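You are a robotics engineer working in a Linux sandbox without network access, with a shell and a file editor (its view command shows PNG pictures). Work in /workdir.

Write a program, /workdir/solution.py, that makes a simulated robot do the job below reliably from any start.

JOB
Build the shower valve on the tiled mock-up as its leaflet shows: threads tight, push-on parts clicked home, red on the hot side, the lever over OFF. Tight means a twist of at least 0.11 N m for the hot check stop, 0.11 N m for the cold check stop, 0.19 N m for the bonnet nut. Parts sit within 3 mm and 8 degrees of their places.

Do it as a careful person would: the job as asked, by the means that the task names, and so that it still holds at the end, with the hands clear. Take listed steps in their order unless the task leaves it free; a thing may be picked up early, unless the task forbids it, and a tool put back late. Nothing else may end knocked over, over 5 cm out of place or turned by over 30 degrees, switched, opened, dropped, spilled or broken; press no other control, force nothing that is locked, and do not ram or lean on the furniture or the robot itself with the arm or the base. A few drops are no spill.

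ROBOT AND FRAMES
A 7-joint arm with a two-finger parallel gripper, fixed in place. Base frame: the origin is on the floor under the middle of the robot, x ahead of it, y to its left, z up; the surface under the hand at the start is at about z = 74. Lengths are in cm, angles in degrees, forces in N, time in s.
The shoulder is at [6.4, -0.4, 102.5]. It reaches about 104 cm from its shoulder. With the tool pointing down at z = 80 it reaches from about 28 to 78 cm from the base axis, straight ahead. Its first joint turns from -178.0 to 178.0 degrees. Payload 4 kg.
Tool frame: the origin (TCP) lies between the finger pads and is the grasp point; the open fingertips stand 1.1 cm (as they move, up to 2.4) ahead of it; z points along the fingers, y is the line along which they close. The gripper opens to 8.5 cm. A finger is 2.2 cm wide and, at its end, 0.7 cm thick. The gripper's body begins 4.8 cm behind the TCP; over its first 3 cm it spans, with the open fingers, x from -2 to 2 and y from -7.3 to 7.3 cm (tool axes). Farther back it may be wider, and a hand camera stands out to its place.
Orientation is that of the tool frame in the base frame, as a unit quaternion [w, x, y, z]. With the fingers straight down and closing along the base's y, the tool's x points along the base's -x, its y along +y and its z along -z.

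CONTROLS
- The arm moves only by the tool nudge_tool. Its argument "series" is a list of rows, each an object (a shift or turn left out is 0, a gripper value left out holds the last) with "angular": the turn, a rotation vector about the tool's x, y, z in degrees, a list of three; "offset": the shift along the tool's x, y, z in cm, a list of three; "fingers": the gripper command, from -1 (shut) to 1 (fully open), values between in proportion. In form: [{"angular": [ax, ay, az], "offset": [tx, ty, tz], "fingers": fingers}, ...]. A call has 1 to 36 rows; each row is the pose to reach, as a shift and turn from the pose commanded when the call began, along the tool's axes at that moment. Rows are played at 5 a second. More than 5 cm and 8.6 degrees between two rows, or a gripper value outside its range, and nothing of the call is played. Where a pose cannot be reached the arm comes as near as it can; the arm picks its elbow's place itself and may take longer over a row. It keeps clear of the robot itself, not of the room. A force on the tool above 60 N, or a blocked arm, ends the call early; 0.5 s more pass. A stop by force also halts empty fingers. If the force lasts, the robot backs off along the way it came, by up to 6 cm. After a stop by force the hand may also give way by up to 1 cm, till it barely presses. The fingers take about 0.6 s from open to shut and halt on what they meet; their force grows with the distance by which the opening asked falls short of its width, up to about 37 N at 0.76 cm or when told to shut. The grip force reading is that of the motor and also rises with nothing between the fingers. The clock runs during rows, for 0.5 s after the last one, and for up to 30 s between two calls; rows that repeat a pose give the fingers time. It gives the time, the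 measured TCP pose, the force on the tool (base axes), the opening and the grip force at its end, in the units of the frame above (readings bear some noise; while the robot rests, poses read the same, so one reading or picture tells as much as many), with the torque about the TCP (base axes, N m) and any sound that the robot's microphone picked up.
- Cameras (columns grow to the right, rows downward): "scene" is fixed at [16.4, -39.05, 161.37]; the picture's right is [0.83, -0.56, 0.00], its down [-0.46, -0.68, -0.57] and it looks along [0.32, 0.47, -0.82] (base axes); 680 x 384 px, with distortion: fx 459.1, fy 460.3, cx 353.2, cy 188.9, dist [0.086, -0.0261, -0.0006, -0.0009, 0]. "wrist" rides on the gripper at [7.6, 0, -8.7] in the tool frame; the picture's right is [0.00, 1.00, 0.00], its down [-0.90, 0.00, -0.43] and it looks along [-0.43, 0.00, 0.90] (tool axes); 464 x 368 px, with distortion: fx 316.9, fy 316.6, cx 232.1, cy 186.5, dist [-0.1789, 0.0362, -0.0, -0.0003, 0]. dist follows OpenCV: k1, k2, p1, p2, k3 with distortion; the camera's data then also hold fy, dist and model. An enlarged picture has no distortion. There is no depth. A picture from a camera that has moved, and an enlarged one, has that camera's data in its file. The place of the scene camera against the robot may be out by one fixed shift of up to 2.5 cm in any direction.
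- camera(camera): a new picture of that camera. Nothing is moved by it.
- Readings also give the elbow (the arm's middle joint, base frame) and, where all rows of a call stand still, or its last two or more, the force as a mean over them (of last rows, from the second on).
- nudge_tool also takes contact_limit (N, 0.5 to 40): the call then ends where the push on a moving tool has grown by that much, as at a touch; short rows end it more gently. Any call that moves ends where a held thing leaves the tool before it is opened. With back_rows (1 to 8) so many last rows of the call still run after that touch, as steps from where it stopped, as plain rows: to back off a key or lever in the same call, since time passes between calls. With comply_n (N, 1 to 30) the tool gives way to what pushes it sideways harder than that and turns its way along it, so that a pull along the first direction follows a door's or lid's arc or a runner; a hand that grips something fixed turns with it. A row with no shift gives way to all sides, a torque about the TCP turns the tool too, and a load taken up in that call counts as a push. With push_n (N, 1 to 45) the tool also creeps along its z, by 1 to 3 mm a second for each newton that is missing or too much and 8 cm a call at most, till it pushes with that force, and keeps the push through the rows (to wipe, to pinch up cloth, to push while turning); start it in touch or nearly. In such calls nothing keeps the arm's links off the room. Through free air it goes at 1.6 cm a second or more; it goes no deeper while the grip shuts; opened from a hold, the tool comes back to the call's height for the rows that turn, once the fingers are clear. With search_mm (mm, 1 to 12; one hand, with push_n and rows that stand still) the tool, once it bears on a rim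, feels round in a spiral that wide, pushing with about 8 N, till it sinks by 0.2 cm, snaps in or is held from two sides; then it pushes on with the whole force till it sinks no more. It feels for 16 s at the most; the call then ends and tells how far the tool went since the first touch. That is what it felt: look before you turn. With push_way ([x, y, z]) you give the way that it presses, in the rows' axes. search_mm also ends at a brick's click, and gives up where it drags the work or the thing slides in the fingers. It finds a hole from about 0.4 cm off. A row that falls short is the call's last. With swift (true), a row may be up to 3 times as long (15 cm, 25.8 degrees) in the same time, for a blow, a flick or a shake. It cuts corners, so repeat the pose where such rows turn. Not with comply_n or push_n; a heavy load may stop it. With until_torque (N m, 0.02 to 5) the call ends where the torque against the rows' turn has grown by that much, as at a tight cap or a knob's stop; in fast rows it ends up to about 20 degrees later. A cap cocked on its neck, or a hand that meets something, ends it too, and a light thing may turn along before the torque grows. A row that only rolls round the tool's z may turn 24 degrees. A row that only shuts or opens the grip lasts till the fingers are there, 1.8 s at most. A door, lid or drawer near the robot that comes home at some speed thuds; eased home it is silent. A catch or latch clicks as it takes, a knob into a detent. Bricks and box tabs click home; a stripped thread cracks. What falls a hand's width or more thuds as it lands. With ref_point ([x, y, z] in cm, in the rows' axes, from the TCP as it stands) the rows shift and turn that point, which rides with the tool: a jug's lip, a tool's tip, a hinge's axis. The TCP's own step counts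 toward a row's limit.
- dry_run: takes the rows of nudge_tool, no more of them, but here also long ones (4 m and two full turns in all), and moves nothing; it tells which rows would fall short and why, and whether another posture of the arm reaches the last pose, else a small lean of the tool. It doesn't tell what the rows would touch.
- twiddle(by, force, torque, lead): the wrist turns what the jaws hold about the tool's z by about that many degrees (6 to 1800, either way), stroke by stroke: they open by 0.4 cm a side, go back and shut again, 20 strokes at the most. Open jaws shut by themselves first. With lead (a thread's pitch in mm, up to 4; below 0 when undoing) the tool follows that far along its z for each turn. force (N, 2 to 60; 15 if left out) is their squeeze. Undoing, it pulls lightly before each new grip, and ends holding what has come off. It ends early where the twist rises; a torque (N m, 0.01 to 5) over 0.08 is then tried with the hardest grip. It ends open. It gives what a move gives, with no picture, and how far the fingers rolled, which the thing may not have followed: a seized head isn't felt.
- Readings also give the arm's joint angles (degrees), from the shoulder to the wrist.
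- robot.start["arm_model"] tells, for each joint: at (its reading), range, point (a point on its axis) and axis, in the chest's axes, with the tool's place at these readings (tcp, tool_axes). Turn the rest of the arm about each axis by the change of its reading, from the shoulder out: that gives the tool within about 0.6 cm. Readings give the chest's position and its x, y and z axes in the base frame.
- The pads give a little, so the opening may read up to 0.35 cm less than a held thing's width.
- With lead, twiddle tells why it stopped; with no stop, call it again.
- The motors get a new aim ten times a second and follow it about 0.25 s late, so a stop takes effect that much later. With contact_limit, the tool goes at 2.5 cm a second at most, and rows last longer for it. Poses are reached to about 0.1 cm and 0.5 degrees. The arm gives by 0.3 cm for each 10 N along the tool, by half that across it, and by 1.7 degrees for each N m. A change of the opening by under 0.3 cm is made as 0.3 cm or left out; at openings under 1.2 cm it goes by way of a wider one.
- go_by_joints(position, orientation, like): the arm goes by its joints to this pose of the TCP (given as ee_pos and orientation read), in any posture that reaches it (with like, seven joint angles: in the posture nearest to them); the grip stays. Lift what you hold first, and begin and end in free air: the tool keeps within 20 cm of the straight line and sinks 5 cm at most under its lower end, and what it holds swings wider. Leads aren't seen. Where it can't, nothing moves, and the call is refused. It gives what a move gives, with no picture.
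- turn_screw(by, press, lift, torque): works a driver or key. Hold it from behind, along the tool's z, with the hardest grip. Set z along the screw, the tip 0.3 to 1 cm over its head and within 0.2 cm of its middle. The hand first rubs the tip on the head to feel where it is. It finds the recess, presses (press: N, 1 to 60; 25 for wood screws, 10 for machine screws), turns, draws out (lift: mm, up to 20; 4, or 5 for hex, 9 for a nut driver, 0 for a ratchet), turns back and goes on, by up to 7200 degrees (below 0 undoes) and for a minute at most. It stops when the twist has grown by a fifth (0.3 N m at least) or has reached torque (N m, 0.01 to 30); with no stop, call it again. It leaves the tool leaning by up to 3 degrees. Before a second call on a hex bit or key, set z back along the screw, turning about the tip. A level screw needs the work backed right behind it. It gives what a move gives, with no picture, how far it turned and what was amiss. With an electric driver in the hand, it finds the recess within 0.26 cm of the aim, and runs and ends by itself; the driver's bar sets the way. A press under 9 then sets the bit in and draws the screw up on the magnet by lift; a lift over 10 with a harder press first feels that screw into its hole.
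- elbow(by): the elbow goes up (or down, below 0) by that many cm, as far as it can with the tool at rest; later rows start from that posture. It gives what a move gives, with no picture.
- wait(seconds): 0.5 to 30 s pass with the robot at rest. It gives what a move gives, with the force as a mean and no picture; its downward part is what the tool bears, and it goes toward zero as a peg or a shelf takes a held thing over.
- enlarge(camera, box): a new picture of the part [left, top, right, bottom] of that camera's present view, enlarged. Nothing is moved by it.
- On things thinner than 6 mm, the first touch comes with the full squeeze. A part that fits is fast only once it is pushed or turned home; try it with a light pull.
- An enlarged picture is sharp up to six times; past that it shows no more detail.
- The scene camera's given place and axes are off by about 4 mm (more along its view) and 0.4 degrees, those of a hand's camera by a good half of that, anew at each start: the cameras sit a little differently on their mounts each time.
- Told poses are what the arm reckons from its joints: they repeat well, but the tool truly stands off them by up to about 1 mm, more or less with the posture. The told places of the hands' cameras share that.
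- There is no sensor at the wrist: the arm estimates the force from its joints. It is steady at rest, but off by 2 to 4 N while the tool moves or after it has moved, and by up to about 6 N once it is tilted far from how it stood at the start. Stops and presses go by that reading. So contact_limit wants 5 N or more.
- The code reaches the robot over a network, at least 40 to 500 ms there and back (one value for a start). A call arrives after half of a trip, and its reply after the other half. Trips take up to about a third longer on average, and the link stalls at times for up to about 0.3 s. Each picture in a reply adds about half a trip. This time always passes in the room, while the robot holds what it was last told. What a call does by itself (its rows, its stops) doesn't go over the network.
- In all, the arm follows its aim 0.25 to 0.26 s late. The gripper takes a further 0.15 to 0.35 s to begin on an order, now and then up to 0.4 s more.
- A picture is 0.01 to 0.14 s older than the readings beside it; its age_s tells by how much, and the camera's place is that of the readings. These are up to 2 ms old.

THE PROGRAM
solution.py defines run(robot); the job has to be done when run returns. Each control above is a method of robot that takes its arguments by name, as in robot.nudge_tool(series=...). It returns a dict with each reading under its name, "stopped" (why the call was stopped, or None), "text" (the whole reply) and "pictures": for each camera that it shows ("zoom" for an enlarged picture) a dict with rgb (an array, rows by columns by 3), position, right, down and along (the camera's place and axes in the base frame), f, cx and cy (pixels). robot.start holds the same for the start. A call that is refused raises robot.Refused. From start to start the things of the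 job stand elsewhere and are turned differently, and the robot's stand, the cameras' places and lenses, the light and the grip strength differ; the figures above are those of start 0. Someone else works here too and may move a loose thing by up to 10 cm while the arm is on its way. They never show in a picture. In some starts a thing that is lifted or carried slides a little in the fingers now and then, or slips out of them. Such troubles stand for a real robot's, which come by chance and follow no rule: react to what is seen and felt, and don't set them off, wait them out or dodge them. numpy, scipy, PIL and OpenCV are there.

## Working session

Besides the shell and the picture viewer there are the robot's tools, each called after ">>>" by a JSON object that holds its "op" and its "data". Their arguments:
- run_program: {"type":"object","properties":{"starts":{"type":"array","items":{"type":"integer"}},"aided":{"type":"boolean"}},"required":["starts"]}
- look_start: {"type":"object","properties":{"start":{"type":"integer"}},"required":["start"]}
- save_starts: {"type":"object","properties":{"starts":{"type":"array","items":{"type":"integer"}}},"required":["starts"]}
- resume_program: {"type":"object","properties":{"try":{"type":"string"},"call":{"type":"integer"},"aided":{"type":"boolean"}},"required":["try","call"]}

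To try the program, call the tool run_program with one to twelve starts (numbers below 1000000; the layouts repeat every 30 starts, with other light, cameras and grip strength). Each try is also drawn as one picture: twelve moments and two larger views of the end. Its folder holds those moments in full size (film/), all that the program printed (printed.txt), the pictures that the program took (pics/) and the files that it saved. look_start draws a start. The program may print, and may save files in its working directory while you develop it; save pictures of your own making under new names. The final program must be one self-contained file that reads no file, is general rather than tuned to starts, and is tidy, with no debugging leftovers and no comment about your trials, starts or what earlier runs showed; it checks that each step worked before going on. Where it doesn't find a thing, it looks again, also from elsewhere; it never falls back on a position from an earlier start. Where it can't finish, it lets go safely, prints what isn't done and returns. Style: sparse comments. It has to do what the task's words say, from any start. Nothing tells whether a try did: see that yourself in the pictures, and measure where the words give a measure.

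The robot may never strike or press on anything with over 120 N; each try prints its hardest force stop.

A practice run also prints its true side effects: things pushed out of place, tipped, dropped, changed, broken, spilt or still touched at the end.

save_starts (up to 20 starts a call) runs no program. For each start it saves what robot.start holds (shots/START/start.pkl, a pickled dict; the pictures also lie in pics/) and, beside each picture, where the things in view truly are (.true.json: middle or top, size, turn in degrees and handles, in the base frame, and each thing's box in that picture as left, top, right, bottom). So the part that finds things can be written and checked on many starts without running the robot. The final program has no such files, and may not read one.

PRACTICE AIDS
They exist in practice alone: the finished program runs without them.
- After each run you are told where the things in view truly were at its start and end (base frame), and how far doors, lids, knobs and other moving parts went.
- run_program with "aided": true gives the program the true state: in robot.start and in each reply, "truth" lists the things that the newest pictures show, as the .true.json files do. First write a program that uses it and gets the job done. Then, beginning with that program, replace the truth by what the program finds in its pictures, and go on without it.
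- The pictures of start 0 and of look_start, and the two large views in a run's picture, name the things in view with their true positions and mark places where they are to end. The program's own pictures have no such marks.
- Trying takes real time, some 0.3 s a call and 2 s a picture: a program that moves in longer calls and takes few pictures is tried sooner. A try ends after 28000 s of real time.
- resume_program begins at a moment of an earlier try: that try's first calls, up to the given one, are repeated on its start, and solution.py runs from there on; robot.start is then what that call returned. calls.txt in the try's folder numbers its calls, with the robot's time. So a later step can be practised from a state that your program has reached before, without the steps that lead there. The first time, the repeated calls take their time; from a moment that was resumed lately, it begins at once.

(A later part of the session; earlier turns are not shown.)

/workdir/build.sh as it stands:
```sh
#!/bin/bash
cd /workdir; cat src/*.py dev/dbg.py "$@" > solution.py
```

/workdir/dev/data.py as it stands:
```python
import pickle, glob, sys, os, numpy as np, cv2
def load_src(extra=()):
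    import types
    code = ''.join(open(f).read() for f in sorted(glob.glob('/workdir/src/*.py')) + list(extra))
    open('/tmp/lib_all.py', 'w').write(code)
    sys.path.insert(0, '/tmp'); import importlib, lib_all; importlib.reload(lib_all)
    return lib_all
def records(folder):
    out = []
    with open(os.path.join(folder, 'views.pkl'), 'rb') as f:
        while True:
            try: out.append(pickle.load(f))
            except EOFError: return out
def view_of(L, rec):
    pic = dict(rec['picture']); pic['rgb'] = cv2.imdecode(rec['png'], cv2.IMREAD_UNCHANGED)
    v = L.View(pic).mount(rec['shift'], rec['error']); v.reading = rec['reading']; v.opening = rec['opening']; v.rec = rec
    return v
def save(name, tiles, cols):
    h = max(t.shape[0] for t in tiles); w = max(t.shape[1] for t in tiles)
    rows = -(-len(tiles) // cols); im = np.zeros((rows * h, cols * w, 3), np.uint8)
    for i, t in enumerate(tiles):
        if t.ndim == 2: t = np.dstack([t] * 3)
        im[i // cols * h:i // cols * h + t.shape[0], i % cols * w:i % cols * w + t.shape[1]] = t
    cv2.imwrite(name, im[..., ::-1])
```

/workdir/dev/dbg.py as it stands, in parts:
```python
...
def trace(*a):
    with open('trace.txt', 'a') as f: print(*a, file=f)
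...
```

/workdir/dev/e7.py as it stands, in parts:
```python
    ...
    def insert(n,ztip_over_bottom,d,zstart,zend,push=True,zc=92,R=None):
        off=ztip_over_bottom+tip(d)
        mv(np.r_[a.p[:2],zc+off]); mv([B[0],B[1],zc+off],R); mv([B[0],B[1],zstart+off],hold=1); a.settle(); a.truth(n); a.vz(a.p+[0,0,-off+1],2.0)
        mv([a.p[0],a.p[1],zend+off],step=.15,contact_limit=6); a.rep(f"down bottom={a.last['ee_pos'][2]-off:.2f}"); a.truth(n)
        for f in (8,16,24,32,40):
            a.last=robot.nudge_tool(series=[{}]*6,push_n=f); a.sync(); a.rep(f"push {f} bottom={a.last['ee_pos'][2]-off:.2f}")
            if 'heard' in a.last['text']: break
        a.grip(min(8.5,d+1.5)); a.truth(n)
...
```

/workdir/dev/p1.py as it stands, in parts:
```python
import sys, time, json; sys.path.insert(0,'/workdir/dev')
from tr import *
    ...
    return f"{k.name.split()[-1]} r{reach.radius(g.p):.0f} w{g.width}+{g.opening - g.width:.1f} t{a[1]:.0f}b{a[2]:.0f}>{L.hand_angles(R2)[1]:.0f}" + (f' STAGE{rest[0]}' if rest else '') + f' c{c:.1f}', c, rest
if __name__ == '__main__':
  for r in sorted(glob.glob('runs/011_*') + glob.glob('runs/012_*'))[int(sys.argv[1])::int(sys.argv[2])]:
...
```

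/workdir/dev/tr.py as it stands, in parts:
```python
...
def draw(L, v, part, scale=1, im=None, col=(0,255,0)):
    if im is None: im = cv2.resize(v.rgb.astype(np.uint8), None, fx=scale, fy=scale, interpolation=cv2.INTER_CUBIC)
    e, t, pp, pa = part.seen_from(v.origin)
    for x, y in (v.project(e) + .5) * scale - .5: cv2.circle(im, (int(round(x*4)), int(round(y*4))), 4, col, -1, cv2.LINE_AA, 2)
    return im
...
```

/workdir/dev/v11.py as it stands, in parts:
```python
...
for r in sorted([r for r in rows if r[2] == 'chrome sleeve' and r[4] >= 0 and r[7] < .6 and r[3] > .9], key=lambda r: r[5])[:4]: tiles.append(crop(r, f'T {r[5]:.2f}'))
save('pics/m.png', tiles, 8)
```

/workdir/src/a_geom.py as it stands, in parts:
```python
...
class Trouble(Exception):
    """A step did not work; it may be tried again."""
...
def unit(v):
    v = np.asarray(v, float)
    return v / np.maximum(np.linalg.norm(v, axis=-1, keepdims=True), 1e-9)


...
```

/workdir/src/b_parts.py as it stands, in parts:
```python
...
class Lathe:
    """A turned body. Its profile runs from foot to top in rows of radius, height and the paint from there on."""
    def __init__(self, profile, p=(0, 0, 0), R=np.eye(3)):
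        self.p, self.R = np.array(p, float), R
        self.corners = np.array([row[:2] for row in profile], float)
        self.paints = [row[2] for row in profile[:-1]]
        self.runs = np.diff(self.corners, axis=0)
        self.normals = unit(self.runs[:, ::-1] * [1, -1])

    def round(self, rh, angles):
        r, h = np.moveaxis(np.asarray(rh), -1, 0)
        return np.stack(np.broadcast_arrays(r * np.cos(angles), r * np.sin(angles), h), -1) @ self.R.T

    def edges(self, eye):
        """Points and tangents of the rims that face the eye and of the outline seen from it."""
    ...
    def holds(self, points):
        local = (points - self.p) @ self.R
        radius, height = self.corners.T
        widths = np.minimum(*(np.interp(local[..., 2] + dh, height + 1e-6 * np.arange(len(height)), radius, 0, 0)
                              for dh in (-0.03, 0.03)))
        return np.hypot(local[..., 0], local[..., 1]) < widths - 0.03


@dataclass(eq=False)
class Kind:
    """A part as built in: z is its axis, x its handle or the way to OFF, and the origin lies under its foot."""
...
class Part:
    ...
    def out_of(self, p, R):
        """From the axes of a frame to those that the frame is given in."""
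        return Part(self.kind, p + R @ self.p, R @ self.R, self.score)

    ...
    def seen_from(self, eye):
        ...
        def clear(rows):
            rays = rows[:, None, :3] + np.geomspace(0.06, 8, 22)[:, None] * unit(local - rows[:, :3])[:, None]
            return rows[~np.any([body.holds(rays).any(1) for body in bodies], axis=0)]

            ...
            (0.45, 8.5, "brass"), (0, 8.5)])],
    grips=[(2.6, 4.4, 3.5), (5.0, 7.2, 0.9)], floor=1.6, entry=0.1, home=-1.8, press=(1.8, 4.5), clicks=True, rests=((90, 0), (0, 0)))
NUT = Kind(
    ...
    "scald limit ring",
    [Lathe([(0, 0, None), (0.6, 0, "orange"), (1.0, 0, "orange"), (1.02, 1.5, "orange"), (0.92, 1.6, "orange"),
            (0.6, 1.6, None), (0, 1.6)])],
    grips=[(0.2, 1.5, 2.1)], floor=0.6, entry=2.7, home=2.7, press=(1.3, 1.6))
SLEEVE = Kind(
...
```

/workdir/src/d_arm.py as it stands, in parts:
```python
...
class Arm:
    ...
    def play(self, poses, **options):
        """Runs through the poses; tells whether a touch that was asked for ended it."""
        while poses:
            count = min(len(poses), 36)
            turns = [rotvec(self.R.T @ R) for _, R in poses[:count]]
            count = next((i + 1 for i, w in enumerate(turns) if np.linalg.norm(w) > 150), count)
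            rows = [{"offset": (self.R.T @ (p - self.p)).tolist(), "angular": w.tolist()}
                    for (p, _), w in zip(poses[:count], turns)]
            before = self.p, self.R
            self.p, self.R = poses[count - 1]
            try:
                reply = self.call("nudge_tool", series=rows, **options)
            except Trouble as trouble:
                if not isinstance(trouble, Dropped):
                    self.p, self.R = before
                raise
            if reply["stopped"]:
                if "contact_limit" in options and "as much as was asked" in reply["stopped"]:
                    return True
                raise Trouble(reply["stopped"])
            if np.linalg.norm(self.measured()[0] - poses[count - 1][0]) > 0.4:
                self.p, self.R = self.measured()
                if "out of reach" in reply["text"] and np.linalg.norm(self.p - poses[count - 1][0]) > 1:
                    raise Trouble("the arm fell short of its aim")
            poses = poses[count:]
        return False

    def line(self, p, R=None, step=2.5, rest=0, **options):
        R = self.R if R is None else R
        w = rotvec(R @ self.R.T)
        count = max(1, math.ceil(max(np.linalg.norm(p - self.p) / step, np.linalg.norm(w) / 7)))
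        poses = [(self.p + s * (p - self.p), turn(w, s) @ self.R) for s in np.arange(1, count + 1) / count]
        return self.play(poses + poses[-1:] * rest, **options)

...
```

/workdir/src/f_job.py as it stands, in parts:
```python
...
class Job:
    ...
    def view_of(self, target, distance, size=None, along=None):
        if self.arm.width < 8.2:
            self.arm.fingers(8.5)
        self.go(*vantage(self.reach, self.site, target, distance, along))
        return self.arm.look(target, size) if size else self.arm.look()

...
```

```bash
cd /workdir; cat > dev/show.sh <<'EOF'
#!/bin/bash
# show.sh run 'from' 'to' [lines]
sed -n "/$2/,/$3/p" runs/$1/trace.txt | sed -e 's/; the commanded pose.*//' -e 's/the force on the tool changed by as much as was asked/TOUCH/' -e "s/'contact_limit'/cl/" -e 's/out of reach, approached as far as the arm can/OOR/' -e 's/, /,/g' | cut -c1-220 | head -${4:-60}
EOF
chmod +x dev/show.sh; dev/show.sh 015_start0 '== bonnet' ZZZ; echo; dev/show.sh 015_start11 '== scald' ZZZ; echo;  dev/show.sh 015_start2 'hover mixer' 'search' | tail -22; grep -h "^\* \(hover\|inspect\|held\)" runs/015_start2/trace.txt | head -8
```

```text
# DBG == bonnet nut 424.5
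  428.9 nudge 17  [55.92,-8.18,84.62] [-39.9,12.1,0.3] F [-0.8,-0.5,-0.6] w 8.47 j [23,39,44,104,-34,39,-4] 
  431.1 elbow 0 {'by': 30} [55.95,-8.2,84.65] [-39.9,12.1,0.3] F [0.0,0.0,-2.0] w 8.47 j [6,34,18,103,-6,34,-28] ['OOR: row 1']
  view 27 inspect bonnet nut
* inspect bonnet nut 0.77 at [56.7  -8.67 75.35] tip 0 yaw 0 others [(0.44,-1,0),(0.26,0,30),(np.float64(0.08),-1,0)] | true ([56.7,-8.6,75.3],31.0,0)
  436.1 nudge 15  [56.7,-8.6,79.74] [60.1,-0.3,-0.1] F [-3.0,1.2,-0.4] w 8.47 j [-19,45,-16,90,16,46,57] 
  437.5 nudge 1  [56.67,-8.6,79.72] [60.0,-0.3,0.0] F [-3.0,0.9,-0.2] w 6.19 j [-19,45,-16,90,16,46,57] 
  view 28 hover bonnet nut
* hover bonnet nut 0.74 at [56.72 -8.61 75.35] tip 0 yaw 0 | true ([56.7,-8.6,75.3],31.0,0)
  439.1 nudge 2  [56.68,-8.6,79.72] [60.0,-0.3,0.0] F [-3.0,1.0,-0.4] w 6.19 j [-19,45,-16,90,16,46,57] 
  441.0 nudge 6 {cl: 7} [56.73,-8.53,76.81] [60.1,-0.3,0.0] F [-1.0,-1.6,-0.5] w 6.19 j [-18,48,-15,91,16,43,56] 
  442.2 nudge 2  [56.72,-8.54,76.81] [60.0,0.2,-0.1] F [-1.8,-0.8,0.1] w 6.19 j [-19,48,-15,92,16,42,57] 
  443.4 nudge 2  [56.81,-8.63,76.81] [60.0,-0.2,-0.1] F [-1.3,-0.2,-1.3] w 6.19 j [-18,48,-15,91,16,43,56] 
  444.5 nudge 2  [56.67,-8.62,76.82] [60.0,0.2,0.4] F [-1.9,-1.8,-0.1] w 6.19 j [-19,48,-15,91,16,43,57] 
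  446.3 nudge 1  [56.68,-8.59,76.81] [60.0,0.3,0.3] F [-2.7,-1.9,-1.2] w 4.67 j [-19,48,-15,91,16,43,57] 
  447.8 nudge 4  [56.71,-8.6,79.28] [60.0,0.3,0.3] F [-1.5,0.7,-2.9] w 4.67 j [-20,46,-16,90,15,46,58] 
  451.5 nudge 15  [59.98,7.99,90.37] [44.9,0.0,0.4] F [-1.0,-2.6,-3.3] w 4.67 j [1,40,-14,77,9,65,30] 
  view 29 held bonnet nut
* held bonnet nut 0.81 d [ 0.08  0.03 -0.1 ] w [-0.  -0.5 -0. ] 0.81 d [ 0.09  0.02 -0.12] w [-0.  -0.8 -0. ] | true ([60.0,8.0,88.9],16.0,0)
  453.4 nudge 2  [59.93,7.89,90.26] [44.9,0.5,0.5] F [-0.6,-0.2,-1.1] w 4.67 j [0,40,-14,78,9,64,30] 
  454.5 nudge 2  [59.82,7.9,90.15] [44.9,0.6,-0.3] F [-1.1,-0.5,-1.1] w 4.67 j [0,39,-14,78,10,63,30] 
  455.5 nudge 2  [59.89,7.94,90.12] [44.9,0.5,-0.2] F [-1.2,-0.7,-1.7] w 4.67 j [1,40,-14,78,10,63,30] 
  461.4 nudge 24 {cl: 7} [59.98,7.98,83.45] [44.9,0.6,-0.1] F [1.1,-0.9,-0.2] w 4.67 j [0,45,-14,82,12,54,28] ["stopped in row 24: TOUCH
# DBG short 0.13 
  462.7 nudge 1  [59.93,7.9,83.46] [44.9,0.6,-0.1] F [-0.5,-2.4,-0.9] w 5.59 j [0,44,-14,83,12,54,28] 
  463.8 nudge 2  [59.94,7.92,83.64] [44.9,-0.0,0.3] F [-0.3,-1.3,-1.1] w 5.59 j [0,45,-14,82,12,55,28] 
  464.9 nudge 2  [59.89,8.03,83.74] [44.9,0.1,-0.3] F [-1.3,0.6,-0.6] w 5.59 j [1,44,-14,82,12,55,27] 
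  466.1 nudge 2  [60.01,7.95,83.6] [44.9,-0.0,0.3] F [-1.8,0.0,0.7] w 5.59 j [0,45,-14,81,12,55,28] 
  533.0 twidd 0 {'by': 1500,'lead': 1.5,'torque': 0.3} [59.99,7.97,83.36] [175.0,-0.3,-0.6] F [0.2,-1.1,1.9] w 6.99 j [32,50,45,84,-39,62,-164] ['fingers rolled: 950.0','strokes: 6']
# DBG twiddle 0.32 None strokes: 6
  559.5 twidd 0 {'by': 1500,'lead': 1.5,'torque': 0.3} [59.96,7.94,83.39] [-70.1,-0.8,0.9] F [-1.2,-0.1,-0.6] w 6.92 j [17,44,17,84,-16,54,-66] ['fingers rolled: 119.0','strokes: 3','stopped: the twist at the wrist rose 
# DBG twiddle 0.29 the twist at the wrist rose to the torque asked for stopped: the twist at the wrist rose to the torque asked for
  561.4 nudge 6  [59.94,7.92,89.68] [-69.9,-0.8,0.9] F [-2.0,-0.7,-1.3] w 6.92 j [18,39,18,80,-14,63,-67] 
  562.5 nudge 2  [59.97,7.94,89.71] [-70.0,-0.2,0.1] F [-2.6,-1.6,0.3] w 6.92 j [18,40,18,79,-13,64,-68] 
  564.5 nudge 1  [59.98,7.94,89.71] [-70.0,-0.2,0.1] F [-2.8,-1.7,0.3] w 2.81 j [18,40,18,79,-13,64,-68] 
  565.5 nudge 2  [59.98,7.94,89.71] [-70.0,-0.2,0.1] F [-2.9,-1.6,0.2] w 2.81 j [18,40,18,79,-13,64,-68] 
  570.0 nudge 17 {cl: 7} [60.01,7.98,85.23] [-70.0,-0.3,-0.0] F [-2.3,-1.9,0.7] w 2.85 j [18,43,18,82,-14,58,-67] ["stopped in row 17: TOUCH
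# DBG touch 0.39
# DBG foot 0.39
  571.5 nudge 4  [59.92,7.97,89.73] [-69.9,-0.2,0.1] F [-1.1,-0.5,-1.8] w 2.81 j [18,40,18,79,-13,64,-68] 
  573.2 nudge 1  [59.93,7.96,89.7] [-69.9,-0.2,0.1] F [-1.1,-0.5,-1.9] w 8.47 j [18,40,18,79,-13,64,-68] 
  view 30 built bonnet nut
# DBG == scald limit ring 573.2
  576.4 nudge 11  [64.24,-5.64,84.16] [0.1,12.4,-0.1] F [0.2,0.5,-1.8] w 8.47 j [-8,41,-3,88,1,38,6] 
  view 31 inspect scald limit ring
* inspect scald limit ring 0.59 at [65.23 -5.62 74.8 ] tip 180 yaw 0 others [(0.43,1,0),(0.42,1,0),(0.21,0,-120)] | true ([65.2,-5.6,74.8],154.0,0)
  582.3 nudge 15  [64.9,-7.52,78.91] [80.0,62.1,-0.4] F [-1.6,-0.4,-0.6] w 8.47 j [-54,91,-68,56,12,73,102] 
  585.2 elbow 0 {'by': 30} [64.9,-7.45,78.89] [80.0,61.9,-0.4] F [1.2,-0.3,-1.6] w 8.47 j [-39,75,-17,57,-40,80,130] ['OOR: row 1']
  586.9 nudge 1  [64.9,-7.46,78.88] [80.1,62.1,-0.5] F [1.2,-0.2,-1.7] w 3.65 j [-39,75,-17,57,-40,80,130] 
  view 32 hover scald limit ring
* hover scald limit ring 0.44 at [65.21 -5.61 74.8 ] tip 180 yaw 0 | true ([65.2,-5.6,74.8],154.0,0)
  588.5 nudge 2  [64.9,-7.46,78.87] [80.0,62.2,-0.0] F [3.1,2.2,-1.5] w 3.65 j [-39,76,-17,56,-40,80,130] 
  590.3 nudge 6 {cl: 7} [64.89,-7.49,76.25] [80.0,62.2,-0.0] F [1.0,-0.3,0.1] w 3.65 j [-39,78,-17,55,-40,80,131] 
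  591.4 nudge 2  [64.88,-7.47,76.24] [79.9,61.7,0.2] F [1.2,0.1,-1.4] w 3.65 j [-39,78,-16,55,-40,80,131] 
  592.9 nudge 1  [64.88,-7.48,76.24] [79.9,61.7,0.2] F [1.3,0.1,-1.5] w 2.05 j [-39,78,-16,55,-40,80,131] 
  594.4 nudge 4  [64.85,-7.52,78.79] [79.9,61.7,0.2] F [0.6,-0.7,-2.1] w 2.05 j [-39,75,-17,57,-40,80,129] 
  view 33 held scald limit ring
* held scald limit ring 0.61 d [ 0.21  0.02 -0.18] w [ 0.  1. -0.] 0.67 d [ 0.39  0.01 -0.43] w [ 0.   0.8 -0. ] | true ([65.2,-5.7,77.3],154.0,0)
# scald limit ring: there is no place to set it down
# Stopped: trouble with a held part

# DBG == scald limit ring 616.6
  619.6 nudge 10  [54.82,-30.58,84.07] [-40.2,11.8,0.2] F [0.8,-0.1,-1.6] w 8.51 j [-26,40,9,90,-7,39,-3] 
  view 32 inspect scald limit ring
* inspect scald limit ring 0.65 at [ 55.61 -31.17  74.8 ] tip 180 yaw 0 others [(0.52,1,0),(0.25,0,-180)] | true ([55.6,-31.1,74.8],58.0,0)
  625.6 nudge 15  [54.42,-32.61,78.7] [49.7,62.3,0.2] F [-1.7,-2.9,-0.7] w 8.51 j [-84,90,-68,63,13,66,100] 
  628.8 elbow 0 {'by': 30} [54.41,-32.61,78.74] [49.7,62.2,0.2] F [-1.0,-2.8,-1.2] w 8.51 j [-65,72,-11,64,-48,78,135] ['OOR: row 1']
  630.9 nudge 1  [54.4,-32.63,78.73] [49.7,62.2,0.2] F [-1.0,-2.8,-1.2] w 3.55 j [-65,72,-11,64,-48,78,135] 
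  view 33 hover scald limit ring
* hover scald limit ring 0.57 at [ 55.61 -31.14  74.8 ] tip 180 yaw 0 | true ([55.6,-31.1,74.8],58.0,0)
  632.4 nudge 2  [54.41,-32.54,78.82] [50.2,61.7,0.1] F [-1.4,-2.4,-0.5] w 3.55 j [-65,72,-11,64,-48,78,135] 
  634.3 nudge 6 {cl: 7} [54.45,-32.57,76.35] [50.2,61.8,0.0] F [-0.8,-3.1,0.0] w 3.55 j [-65,75,-11,63,-47,77,136] 
  635.4 nudge 2  [54.44,-32.58,76.38] [50.2,61.7,0.1] F [-0.9,-2.9,-0.1] w 3.55 j [-65,75,-11,63,-47,77,136] 
  636.6 nudge 1  [54.42,-32.57,76.35] [50.1,62.2,0.2] F [0.2,-3.3,-0.5] w 2.08 j [-65,75,-11,62,-47,77,136] 
  638.1 nudge 4  [54.42,-32.56,78.84] [50.1,62.1,0.1] F [0.0,-3.5,-2.2] w 2.08 j [-65,72,-10,64,-48,78,135] 
  view 34 held scald limit ring
* held scald limit ring 0.73 d [ 0.14  0.02 -0.18] w [ 0.  -0.2 -0. ] 0.68 d [ 0.29  0.03 -0.36] w [-0.  0.  0.] | true ([55.6,-31.0,77.3],58.0,0)
  646.2 nudge 33  [63.87,16.19,79.02] [104.6,-27.7,-0.3] F [1.1,-1.1,-0.6] w 2.08 j [38,60,20,66,11,62,72] 
  view 35 held scald limit ring
* held scald limit ring 0.63 d [ 0.15  0.02 -0.21] w [ 0. -1. -0.] 0.64 d [ 0.18  0.03 -0.24] w [ 0.  -0.2 -0. ] | true ([64.2,14.7,77.1],-165.0,90)
  648.1 nudge 2  [63.93,15.9,78.92] [104.7,-26.8,-0.5] F [0.3,0.8,-1.1] w 2.08 j [38,59,20,67,11,61,72] 
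  649.2 nudge 2  [63.72,15.89,78.71] [105.1,-26.6,-0.1] F [1.5,0.0,-0.6] w 2.08 j [37,59,19,68,11,61,73] 
  651.6 nudge 8 {cl: 7} [63.74,15.93,77.0] [105.1,-26.6,-0.1] F [0.3,-0.6,0.6] w 2.08 j [37,61,19,68,11,59,72] ["stopped in row 8: TOUCH
  652.8 nudge 1  [63.75,15.92,77.0] [105.1,-26.6,-0.1] F [0.6,-0.6,0.1] w 2.94 j [37,61,19,68,11,59,72] 
  653.9 nudge 2  [63.74,15.91,79.57] [105.1,-26.5,-0.0] F [0.9,-1.0,-0.8] w 2.94 j [37,58,19,67,12,62,73] 
  655.6 nudge 1  [63.73,15.94,79.6] [105.1,-26.9,0.1] F [0.1,-0.8,-0.5] w 8.51 j [37,58,19,67,12,62,73] 
  657.1 nudge 4  [63.65,17.56,84.05] [100.0,-10.2,0.2] F [0.8,-0.7,-0.3] w 8.51 j [27,52,11,65,2,66,79] 
  view 36 inspect scald limit ring
* inspect scald limit ring 0.58 at [64.08 14.35 75.02] tip 90 yaw -74 others [(0.47,0,-150),(0.44,0,90),(0.25,1,0)] | true ([64.0,14.5,75.1],-164.0,90)
  664.7 nudge 21  [64.48,13.23,80.28] [-52.1,-22.3,-0.3] F [-0.9,-1.5,0.2] w 8.51 j [13,64,26,53,-40,85,-40] 
  666.2 nudge 4  [64.56,12.56,79.83] [-73.7,-24.0,-0.3] F [0.8,0.4,-0.2] w 8.51 j [13,60,27,65,-48,76,-50] 
  667.4 elbow 0 {'by': 30} [64.56,12.57,79.82] [-73.7,-24.0,-0.3] F [0.3,-1.7,0.3] w 8.51 j [10,59,22,65,-43,74,-52] ['OOR: row 1']
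  668.8 nudge 1  [64.56,12.57,79.83] [-73.7,-24.0,-0.3] F [0.3,-1.7,0.3] w 3.65 j [10,59,22,65,-43,74,-52] 
  view 37 hover scald limit ring
* hover scald limit ring 0.49 at [64.09 14.39 75.02] tip 90 yaw -76 | true ([64.0,14.5,75.1],-164.0,90)
  670.4 nudge 2  [64.57,12.56,79.73] [-76.1,-23.7,0.1] F [-1.4,-1.7,2.0] w 3.65 j [11,58,22,67,-44,71,-53] 
  671.4 nudge 2  [64.5,12.67,79.71] [-76.7,-23.9,-0.2] F [-1.0,-1.9,-0.1] w 3.65 j [11,58,22,67,-44,72,-54] 
  672.5 nudge 2  [64.55,12.64,79.79] [-76.2,-24.4,-0.1] F [-0.2,-1.4,-0.6] w 3.65 j [10,58,22,67,-44,72,-53] 
  674.4 nudge 6 {cl: 7} [64.5,12.62,76.8] [-76.2,-24.4,-0.1] F [-0.4,-1.6,-0.2] w 3.65 j [10,61,21,67,-45,69,-52] 
  675.4 nudge 2  [64.53,12.62,76.85] [-76.2,-24.4,-0.0] F [-0.3,-1.6,0.0] w 3.65 j [10,61,21,67,-45,69,-52] 
  676.7 nudge 1  [64.53,12.62,76.85] [-76.2,-24.4,-0.0] F [-0.4,-1.6,0.0] w 2.08 j [10,61,21,67,-45,69,-52] 
  678.1 nudge 4  [64.53,12.6,79.38] [-76.1,-24.3,0.0] F [-0.8,-2.1,0.3] w 2.08 j [10,58,22,67,-44,71,-53] 
  683.5 nudge 23  [60.08,-7.49,90.8] [64.8,59.9,-0.4] F [-1.4,-3.6,-0.7] w 2.08 j [-69,72,-69,87,4,50,90] 
  684.8 nudge 3  [59.5,-8.83,90.29] [75.2,65.9,-0.3] F [-1.2,-3.6,-0.1] w 2.08 j [-66,80,-71,74,5,67,97] 
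  687.7 elbow 0 {'by': 30} [59.5,-8.81,90.33] [75.1,66.0,-0.3] F [-0.8,-4.0,-0.3] w 2.08 j [-46,60,-15,75,-47,82,133] ['OOR: row 1']
  view 38 held scald limit ring
* held scald limit ring 0.56 d [ 0.22  0.02 -0.28] w [ 0.   0.2 -0. ] 0.63 d [ 0.39  0.03 -0.52] w [-0.  -0.6  0. ] | true ([60.0,-7.1,88.5],70.0,178)
  view 39 held scald limit ring
* held scald limit ring 0.65 d [ 0.02  0.   -0.02] w [-0.  -0.1 -0. ] 0.65 d [ 0.02 -0.   -0.02] w [0.  0.2 0. ] | true ([60.0,-7.1,88.4],70.0,178)
# scald limit ring: there is no place to set it down
# Stopped: trouble with a held part

  427.6 elbow 0 {'by': 30} [65.07,2.93,91.57] [75.0,-0.1,0.2] F [-0.1,-1.0,-0.5] w 4.33 j [14,45,23,65,-17,73,83] ['OOR: row 1']
  428.9 nudge 1  [65.07,2.94,91.57] [75.0,-0.1,0.2] F [-0.1,-1.2,-0.7] w 1.79 j [14,45,23,65,-17,73,83] 
  429.9 nudge 2  [64.97,2.91,91.58] [74.5,-0.1,0.2] F [0.9,-1.7,-0.7] w 1.79 j [14,45,23,65,-17,73,83] 
  431.0 nudge 2  [65.03,3.02,91.59] [75.0,0.2,-0.1] F [2.2,-2.5,0.3] w 1.79 j [14,45,23,66,-17,72,83] 
  432.0 nudge 2  [65.07,2.94,91.61] [74.5,0.2,-0.1] F [0.2,-4.0,-1.1] w 1.79 j [14,45,23,66,-17,72,83] 
  436.5 nudge 25 {cl: 7} [65.05,2.96,86.89] [74.5,0.3,-0.0] F [0.3,-2.6,1.3] w 1.79 j [13,48,22,69,-18,66,84] ["stopped in row 19: TOUCH
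# DBG touch 0.2
  438.3 nudge 6 {'push_n': 15} [65.03,2.92,86.19] [74.5,0.3,-0.2] F [-2.7,-3.2,10.0] w 1.83 j [13,48,22,70,-18,65,84] 
# DBG push 15 -0.5 
  440.2 nudge 6 {'push_n': 25} [65.07,2.93,86.03] [74.5,0.3,-0.1] F [-7.9,-3.1,25.6] w 1.91 j [13,48,21,70,-18,65,84] 
# DBG push 25 -0.66 
  442.9 nudge 6 {'push_n': 35} [65.13,2.93,84.92] [74.5,0.0,-0.0] F [-6.3,-2.4,32.1] w 1.64 j [13,49,21,70,-18,64,84] ['heard: snap']
# DBG push 35 -1.77 heard: snap
# DBG foot -1.77
  444.0 nudge 6  [65.05,2.93,86.51] [74.6,0.0,-0.0] F [-1.6,-1.4,-1.2] w 1.79 j [13,48,21,69,-17,66,83] ['stopped in row 4: the held thing left the tool
# mixer cartridge: stopped in row 4: the held thing left the tool
  445.0 nudge 1  [65.03,2.93,86.52] [74.6,-0.1,0.1] F [0.4,-1.9,-0.4] w 2.81 j [13,48,21,69,-17,66,83] 
  446.5 nudge 4  [65.05,2.91,91.55] [74.6,-0.1,0.1] F [-1.1,-3.2,-0.9] w 2.81 j [13,45,21,65,-15,73,82] 
  448.1 nudge 1  [65.06,2.92,91.53] [74.6,-0.1,0.1] F [-1.1,-3.2,-0.7] w 8.5 j [13,45,21,65,-15,73,82] 
  451.2 nudge 12  [62.0,2.96,104.86] [-0.1,25.7,0.0] F [-2.1,-2.6,-1.8] w 8.5 j [34,20,42,92,-20,48,13] 
  452.6 elbow 0 {'by': 30} [62.0,2.95,104.88] [0.0,25.7,-0.0] F [-0.9,-2.7,0.5] w 8.5 j [25,19,30,91,-13,47,8] ['OOR: row 1']
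  view 30 search mixer cartridge
* inspect hot check stop 0.59 at [ 44.86 -20.88  75.  ] tip 0 yaw 0 others [(0.19, 0, -150)] | true ([44.8, -20.9, 75.0], 120.0, 0)
* hover hot check stop 0.01 at [ 44.39 -20.41  75.  ] tip 0 yaw 0 | true ([52.3, -22.3, 75.0], 119.0, 0)
* inspect hot check stop 0.01 at [ 44.18 -21.01  75.  ] tip 0 yaw 0 others [] | true ([52.3, -22.3, 75.0], 119.0, 0)
* inspect hot check stop 0.64 at [ 52.38 -22.38  75.  ] tip 0 yaw 0 others [(0.63, 1, 0), (0.18, 0, 120), (0.11, 0, -120)] | true ([52.3, -22.3, 75.0], 119.0, 0)
* hover hot check stop 0.56 at [ 52.42 -22.33  75.  ] tip 0 yaw 0 | true ([52.3, -22.3, 75.0], 119.0, 0)
* held hot check stop 0.68 d [ 0.09 -0.01 -0.15] w [0. 0. 0.] 0.69 d [ 0.16 -0.01 -0.23] w [0.  0.3 0. ] | true ([65.0, 8.5, 82.9], 134.0, 0)
* inspect cold check stop 0.69 at [ 68.19 -11.12  75.  ] tip 0 yaw 0 others [(0.68, 1, 0), (0.22, 0, -120)] | true ([68.3, -11.1, 75.0], 155.0, 0)
* hover cold check stop 0.64 at [ 68.28 -11.2   75.  ] tip 0 yaw 0 | true ([68.3, -11.1, 75.0], 155.0, 0)
```

```bash
cd /workdir && cat > dev/sv.py <<'EOF'
# sv.py cols scale run:view[,view..] ...   (+ for overlay of the logged fit)
import sys; sys.path.insert(0,'/workdir/dev')
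from tr import *
def fits(r):
    out = []
    try:
        with open(r + '/fits.pkl', 'rb') as f:
            while True: out.append(pickle.load(f))
    except (EOFError, FileNotFoundError): return out
if __name__ == '__main__':
    L = load_src(); tiles = []; kinds = {k.name: k for k in L.STEPS}
    for a in sys.argv[3:]:
        r, ids = a.split(':'); r = 'runs/' + r; recs = records(r); F = fits(r)
        for i in ids.split(','):
            over = i.endswith('+'); i = int(i.strip('+')); v = view_of(L, recs[i]); sc = float(sys.argv[2]) * 464 / v.rgb.shape[1]
            im = cv2.resize(v.rgb.astype(np.uint8), None, fx=sc, fy=sc, interpolation=cv2.INTER_AREA if sc < 1 else cv2.INTER_CUBIC)
            if over:
                for f in [f for f in F if f[0] == i][-1:]:
                    part = L.Part(kinds[f[2]], f[3], f[4])
                    if f[1] == 'held': part = part.out_of(*v.tool)
                    draw(L, v, part, sc, im)
            cv2.putText(im, f'{i} {recs[i]["tag"]}', (3, 12), 0, 0.4, (255, 255, 0), 1); tiles.append(im)
    save('pics/m.png', tiles, int(sys.argv[1]))
EOF
python3 dev/sv.py 3 1 015_start11:32,33,34,35,36,37,38+,30,31
```

```text
(no output)
```

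View /workdir/pics/m.png

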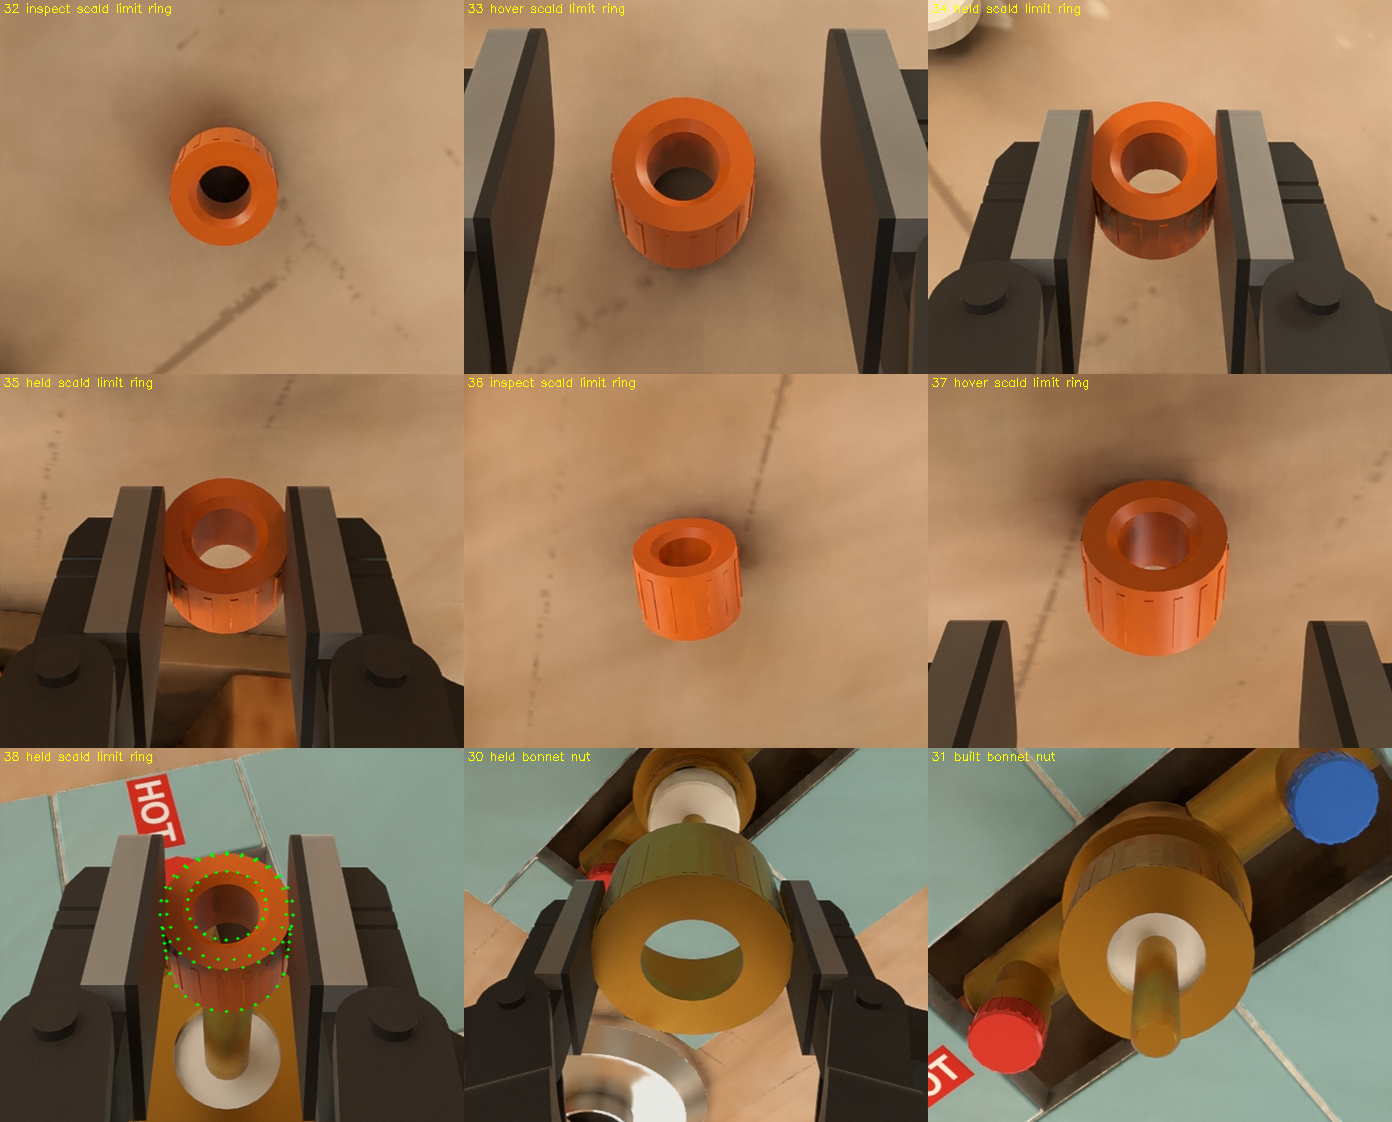

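```bash
cd /workdir && python3 - <<'EOF'
s = open('src/b_parts.py').read()
s = s.replace('''        self.normals = unit(self.runs[:, ::-1] * [1, -1])
''', '''        self.normals = unit(self.runs[:, ::-1] * [1, -1])
        section = np.zeros((500, 1000), np.uint8)
        outlines = [np.int32((self.corners * (side, 1) * 50 + (500, 10)).round()) for side in (1, -1)]
        for outline in outlines:
            cv2.fillPoly(section, [outline], 1)
        self.section = cv2.erode(section, np.ones((5, 5)))[:, 500:] > 0
''')
a = s.index('        radius, height = self.corners.T'); b = s.index('@dataclass(eq=False)\nclass Kind')
s = s[:a] + '''        rows, columns = local[..., 2] * 50 + 10.5, np.hypot(local[..., 0], local[..., 1]) * 50 + 0.5
        return self.section[np.clip(rows, 0, 499).astype(int), np.minimum(columns, 499).astype(int)]


''' + s[b:]
s = s.replace("np.geomspace(0.06, 8, 22)", "np.geomspace(0.06, 8, 40)")
s = s.replace('''    [Lathe([(0, 0, None), (0.6, 0, "orange"), (1.0, 0, "orange"), (1.02, 1.5, "orange"), (0.92, 1.6, "orange"),
            (0.6, 1.6, None), (0, 1.6)])],''', '''    [Lathe([(0.5, 0.15, None), (0.65, 0, "orange"), (1.02, 0, "orange"), (1.02, 1.6, "orange"), (0.65, 1.6, None),
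            (0.5, 1.45, None), (0.5, 0.15)])],''')
s = s.replace("press=(1.3, 1.6))", "press=(1.3, 1.6), rests=((0, 0), (90, 0)))")
s = s.replace("press=(1.8, 4.5)", "press=(0, 8.5)")
open('src/b_parts.py', 'w').write(s)
s = open('src/d_arm.py').read()
s = s.replace('''                    return True
                raise Trouble(reply["stopped"])
''', '''                    return True
                if "left the tool" in reply["stopped"]:
                    return self.line(*poses[-1], step=1, **options)
                raise Trouble(reply["stopped"])
''')
open('src/d_arm.py', 'w').write(s)
EOF
./build.sh && python3 -c "import solution"; python3 dev/sv.py 3 1 015_start11:33+,37+,35+,16+,17+,24+,25+,29+,30+
```

```text
(no output)
```

View /workdir/pics/m.png

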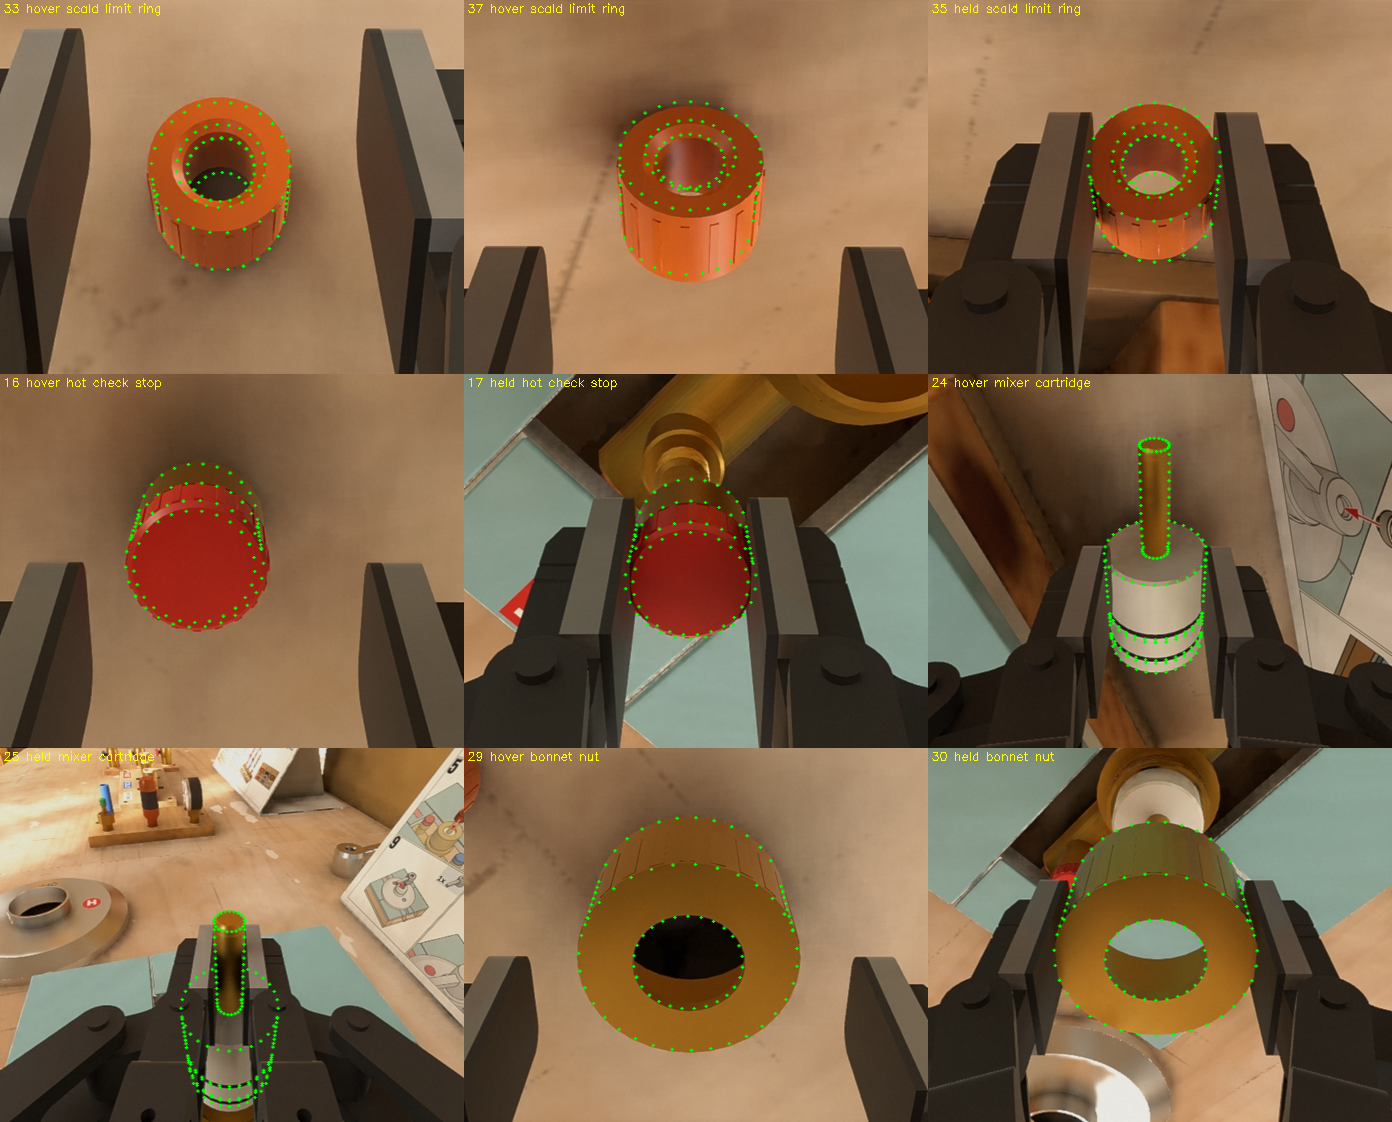

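>>> {"op": "run_program", "data": {"starts": [0,11,1,2], "aided": true}}

```text
start 0: the program ran to its end; ended at 972 s after 403 calls; force stops 0; side effects: none; picture: runs/016_start0/film.png
truly, at the start (base frame, cm): scald limit ring middle [65.2, -5.6, 74.8], turned 154.0 degrees; chrome sleeve middle [36.8, -20.5, 76.5], turned 81.0 degrees; shower trim plate middle [42.2, 24.6, 75.6], turned 90.0 degrees; hot check stop middle [35.2, -13.2, 75.0], turned 112.0 degrees; cold check stop middle [44.5, 4.1, 75.0], turned -56.0 degrees; mixer cartridge middle [64.1, -17.9, 75.7], turned -116.0 degrees; bonnet nut middle [56.7, -8.6, 75.3], turned 31.0 degrees; handle spline middle [59.8, -26.3, 74.9], turned 137.0 degrees; shower lever middle [71.3, 30.3, 75.8], turned 8.0 degrees; index cap middle [78.6, -19.4, 74.7], turned 144.0 degrees; air fill nipple middle [52.0, 54.2, 77.4], turned -90.0 degrees; hammer arrestor middle [59.0, 54.2, 78.9], turned -90.0 degrees; blue riser pipe middle [52.0, 60.8, 77.6], turned -90.0 degrees; test gauge middle [66.0, 54.2, 78.6], turned -90.0 degrees; red riser pipe middle [59.0, 60.8, 77.6], turned -90.0 degrees
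truly, at the end (base frame, cm): chrome sleeve middle [60.0, 7.9, 82.1], turned 23.0 degrees; shower trim plate middle [60.0, 7.8, 81.4], turned -90.0 degrees; shower lever middle [56.8, 8.1, 86.7], turned -91.0 degrees; index cap middle [60.1, 8.2, 89.2], turned -50.0 degrees; shower valve leaflet middle [88.9, 8.0, 87.3], turned -90.0 degrees
index cap: the part slipped out of the fingers

start 11: the program ran to its end; ended at 134 s after 52 calls; force stops 0; side effects: sv hot is still touched; picture: runs/016_start11/film.png
truly, at the start (base frame, cm): scald limit ring middle [55.6, -31.1, 74.8], turned 58.0 degrees; chrome sleeve middle [73.5, -46.4, 76.5], turned 46.0 degrees; shower trim plate middle [46.1, 17.7, 75.6], turned -177.0 degrees; hot check stop middle [56.9, -51.2, 75.0], turned 3.0 degrees; cold check stop middle [41.7, -16.9, 75.0], turned -151.0 degrees; mixer cartridge middle [74.9, -3.4, 75.7], turned 75.0 degrees; bonnet nut middle [49.3, -33.4, 75.3], turned -174.0 degrees; handle spline middle [67.3, -29.3, 74.9], turned 97.0 degrees; shower lever middle [87.0, 20.9, 75.8], turned 100.0 degrees; index cap middle [55.2, -23.3, 74.7], turned -18.0 degrees
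truly, at the end (base frame, cm): scald limit ring middle [55.6, -31.1, 74.8], turned 58.0 degrees; chrome sleeve middle [73.5, -46.4, 76.5], turned 46.0 degrees; shower trim plate middle [46.1, 17.7, 75.6], turned -177.0 degrees; hot check stop middle [60.0, -1.5, 83.1], turned 7.0 degrees; cold check stop middle [41.7, -16.9, 75.0], turned -151.0 degrees; mixer cartridge middle [74.9, -3.4, 75.7], turned 75.0 degrees; bonnet nut middle [49.3, -33.4, 75.3], turned -174.0 degrees; handle spline middle [67.3, -29.3, 74.9], turned 97.0 degrees; shower lever middle [87.0, 20.9, 75.8], turned 100.0 degrees; index cap middle [55.2, -23.3, 74.7], turned -18.0 degrees; shower valve leaflet middle [88.9, -7.0, 87.3], turned -90.0 degrees; hammer arrestor middle [59.0, 39.2, 78.9], turned -90.0 degrees; test gauge middle [66.0, 39.2, 78.6], turned -90.0 degrees; air fill nipple middle [52.0, 39.2, 77.4], turned -90.0 degrees
hot check stop: there is no place to set it down
Stopped: trouble with a held part

start 1: the program ran to its end; ended at 562 s after 180 calls; force stops 0; side effects: none; picture: runs/016_start1/film.png
truly, at the start (base frame, cm): scald limit ring middle [50.9, -40.6, 74.8], turned 62.0 degrees; chrome sleeve middle [83.9, -28.4, 76.5], turned -55.0 degrees; shower trim plate middle [49.9, 23.8, 75.6], turned -60.0 degrees; hot check stop middle [58.2, -22.0, 75.0], turned -113.0 degrees; cold check stop middle [42.8, -39.7, 75.0], turned 79.0 degrees; mixer cartridge middle [64.7, -31.9, 75.7], turned -125.0 degrees; bonnet nut middle [62.2, -44.2, 75.3], turned 40.0 degrees; handle spline middle [51.0, -24.6, 74.9], turned 107.0 degrees; shower lever middle [76.9, 28.9, 75.8], turned -133.0 degrees; index cap middle [36.2, -11.1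, 74.7], turned 112.0 degrees; shower valve leaflet middle [83.4, -0.2, 87.3], turned -86.0 degrees
truly, at the end (base frame, cm): scald limit ring middle [50.9, -40.6, 74.8], turned 62.0 degrees; chrome sleeve middle [83.9, -28.4, 76.5], turned -55.0 degrees; shower trim plate middle [49.9, 23.8, 75.6], turned -60.0 degrees; hot check stop middle [60.0, 3.5, 80.2], turned -46.0 degrees; cold check stop middle [60.0, -7.5, 80.2], turned 87.0 degrees; mixer cartridge middle [61.3, -4.2, 83.3], turned 115.0 degrees; bonnet nut middle [62.2, -44.2, 75.3], turned 40.0 degrees; handle spline middle [51.0, -24.6, 74.9], turned 107.0 degrees; shower lever middle [76.9, 28.9, 75.8], turned -133.0 degrees; index cap middle [36.2, -11.1, 74.7], turned 112.0 degrees
mixer cartridge: it is not on its seat
Stopped: the mixer cartridge was not found

start 2: the program ran to its end; ended at 905 s after 234 calls; force stops 0; side effects: none; picture: runs/016_start2/film.png
truly, at the start (base frame, cm): scald limit ring middle [73.9, -13.9, 74.8], turned -155.0 degrees; chrome sleeve middle [69.7, -23.6, 76.5], turned 113.0 degrees; shower trim plate middle [51.1, 21.9, 75.6], turned -173.0 degrees; hot check stop middle [44.8, -20.9, 75.0], turned 120.0 degrees; cold check stop middle [68.3, -11.1, 75.0], turned 155.0 degrees; mixer cartridge middle [57.8, -21.1, 75.7], turned 157.0 degrees; bonnet nut middle [47.3, 2.1, 75.3], turned -106.0 degrees; handle spline middle [53.4, -10.3, 74.9], turned -148.0 degrees; shower lever middle [82.8, 32.8, 75.8], turned -155.0 degrees; index cap middle [79.1, -36.2, 74.7], turned 137.0 degrees
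truly, at the end (base frame, cm): scald limit ring middle [73.9, -13.9, 74.8], turned -155.0 degrees; chrome sleeve middle [69.7, -23.6, 76.5], turned 113.0 degrees; shower trim plate middle [51.1, 21.9, 75.6], turned -173.0 degrees; hot check stop middle [65.0, 8.5, 80.2], turned -162.0 degrees; cold check stop middle [65.0, -2.5, 80.2], turned -177.0 degrees; mixer cartridge middle [65.0, 3.0, 83.0], turned -113.0 degrees; bonnet nut middle [65.0, 3.0, 82.2], turned 70.0 degrees; handle spline middle [53.4, -10.3, 74.9], turned -148.0 degrees; shower lever middle [82.8, 32.8, 75.8], turned -155.0 degrees; index cap middle [79.1, -36.2, 74.7], turned 137.0 degrees; shower valve leaflet middle [90.7, -1.1, 87.3], turned -90.0 degrees
bonnet nut: it did not come tight
looking for the bonnet nut: there is no way there
looking for the bonnet nut: there is no way there
looking for the bonnet nut: there is no way there
looking for the bonnet nut: there is no way there
bonnet nut: the arm fell short of its aim
Stopped: the arm fell short of its aim
```

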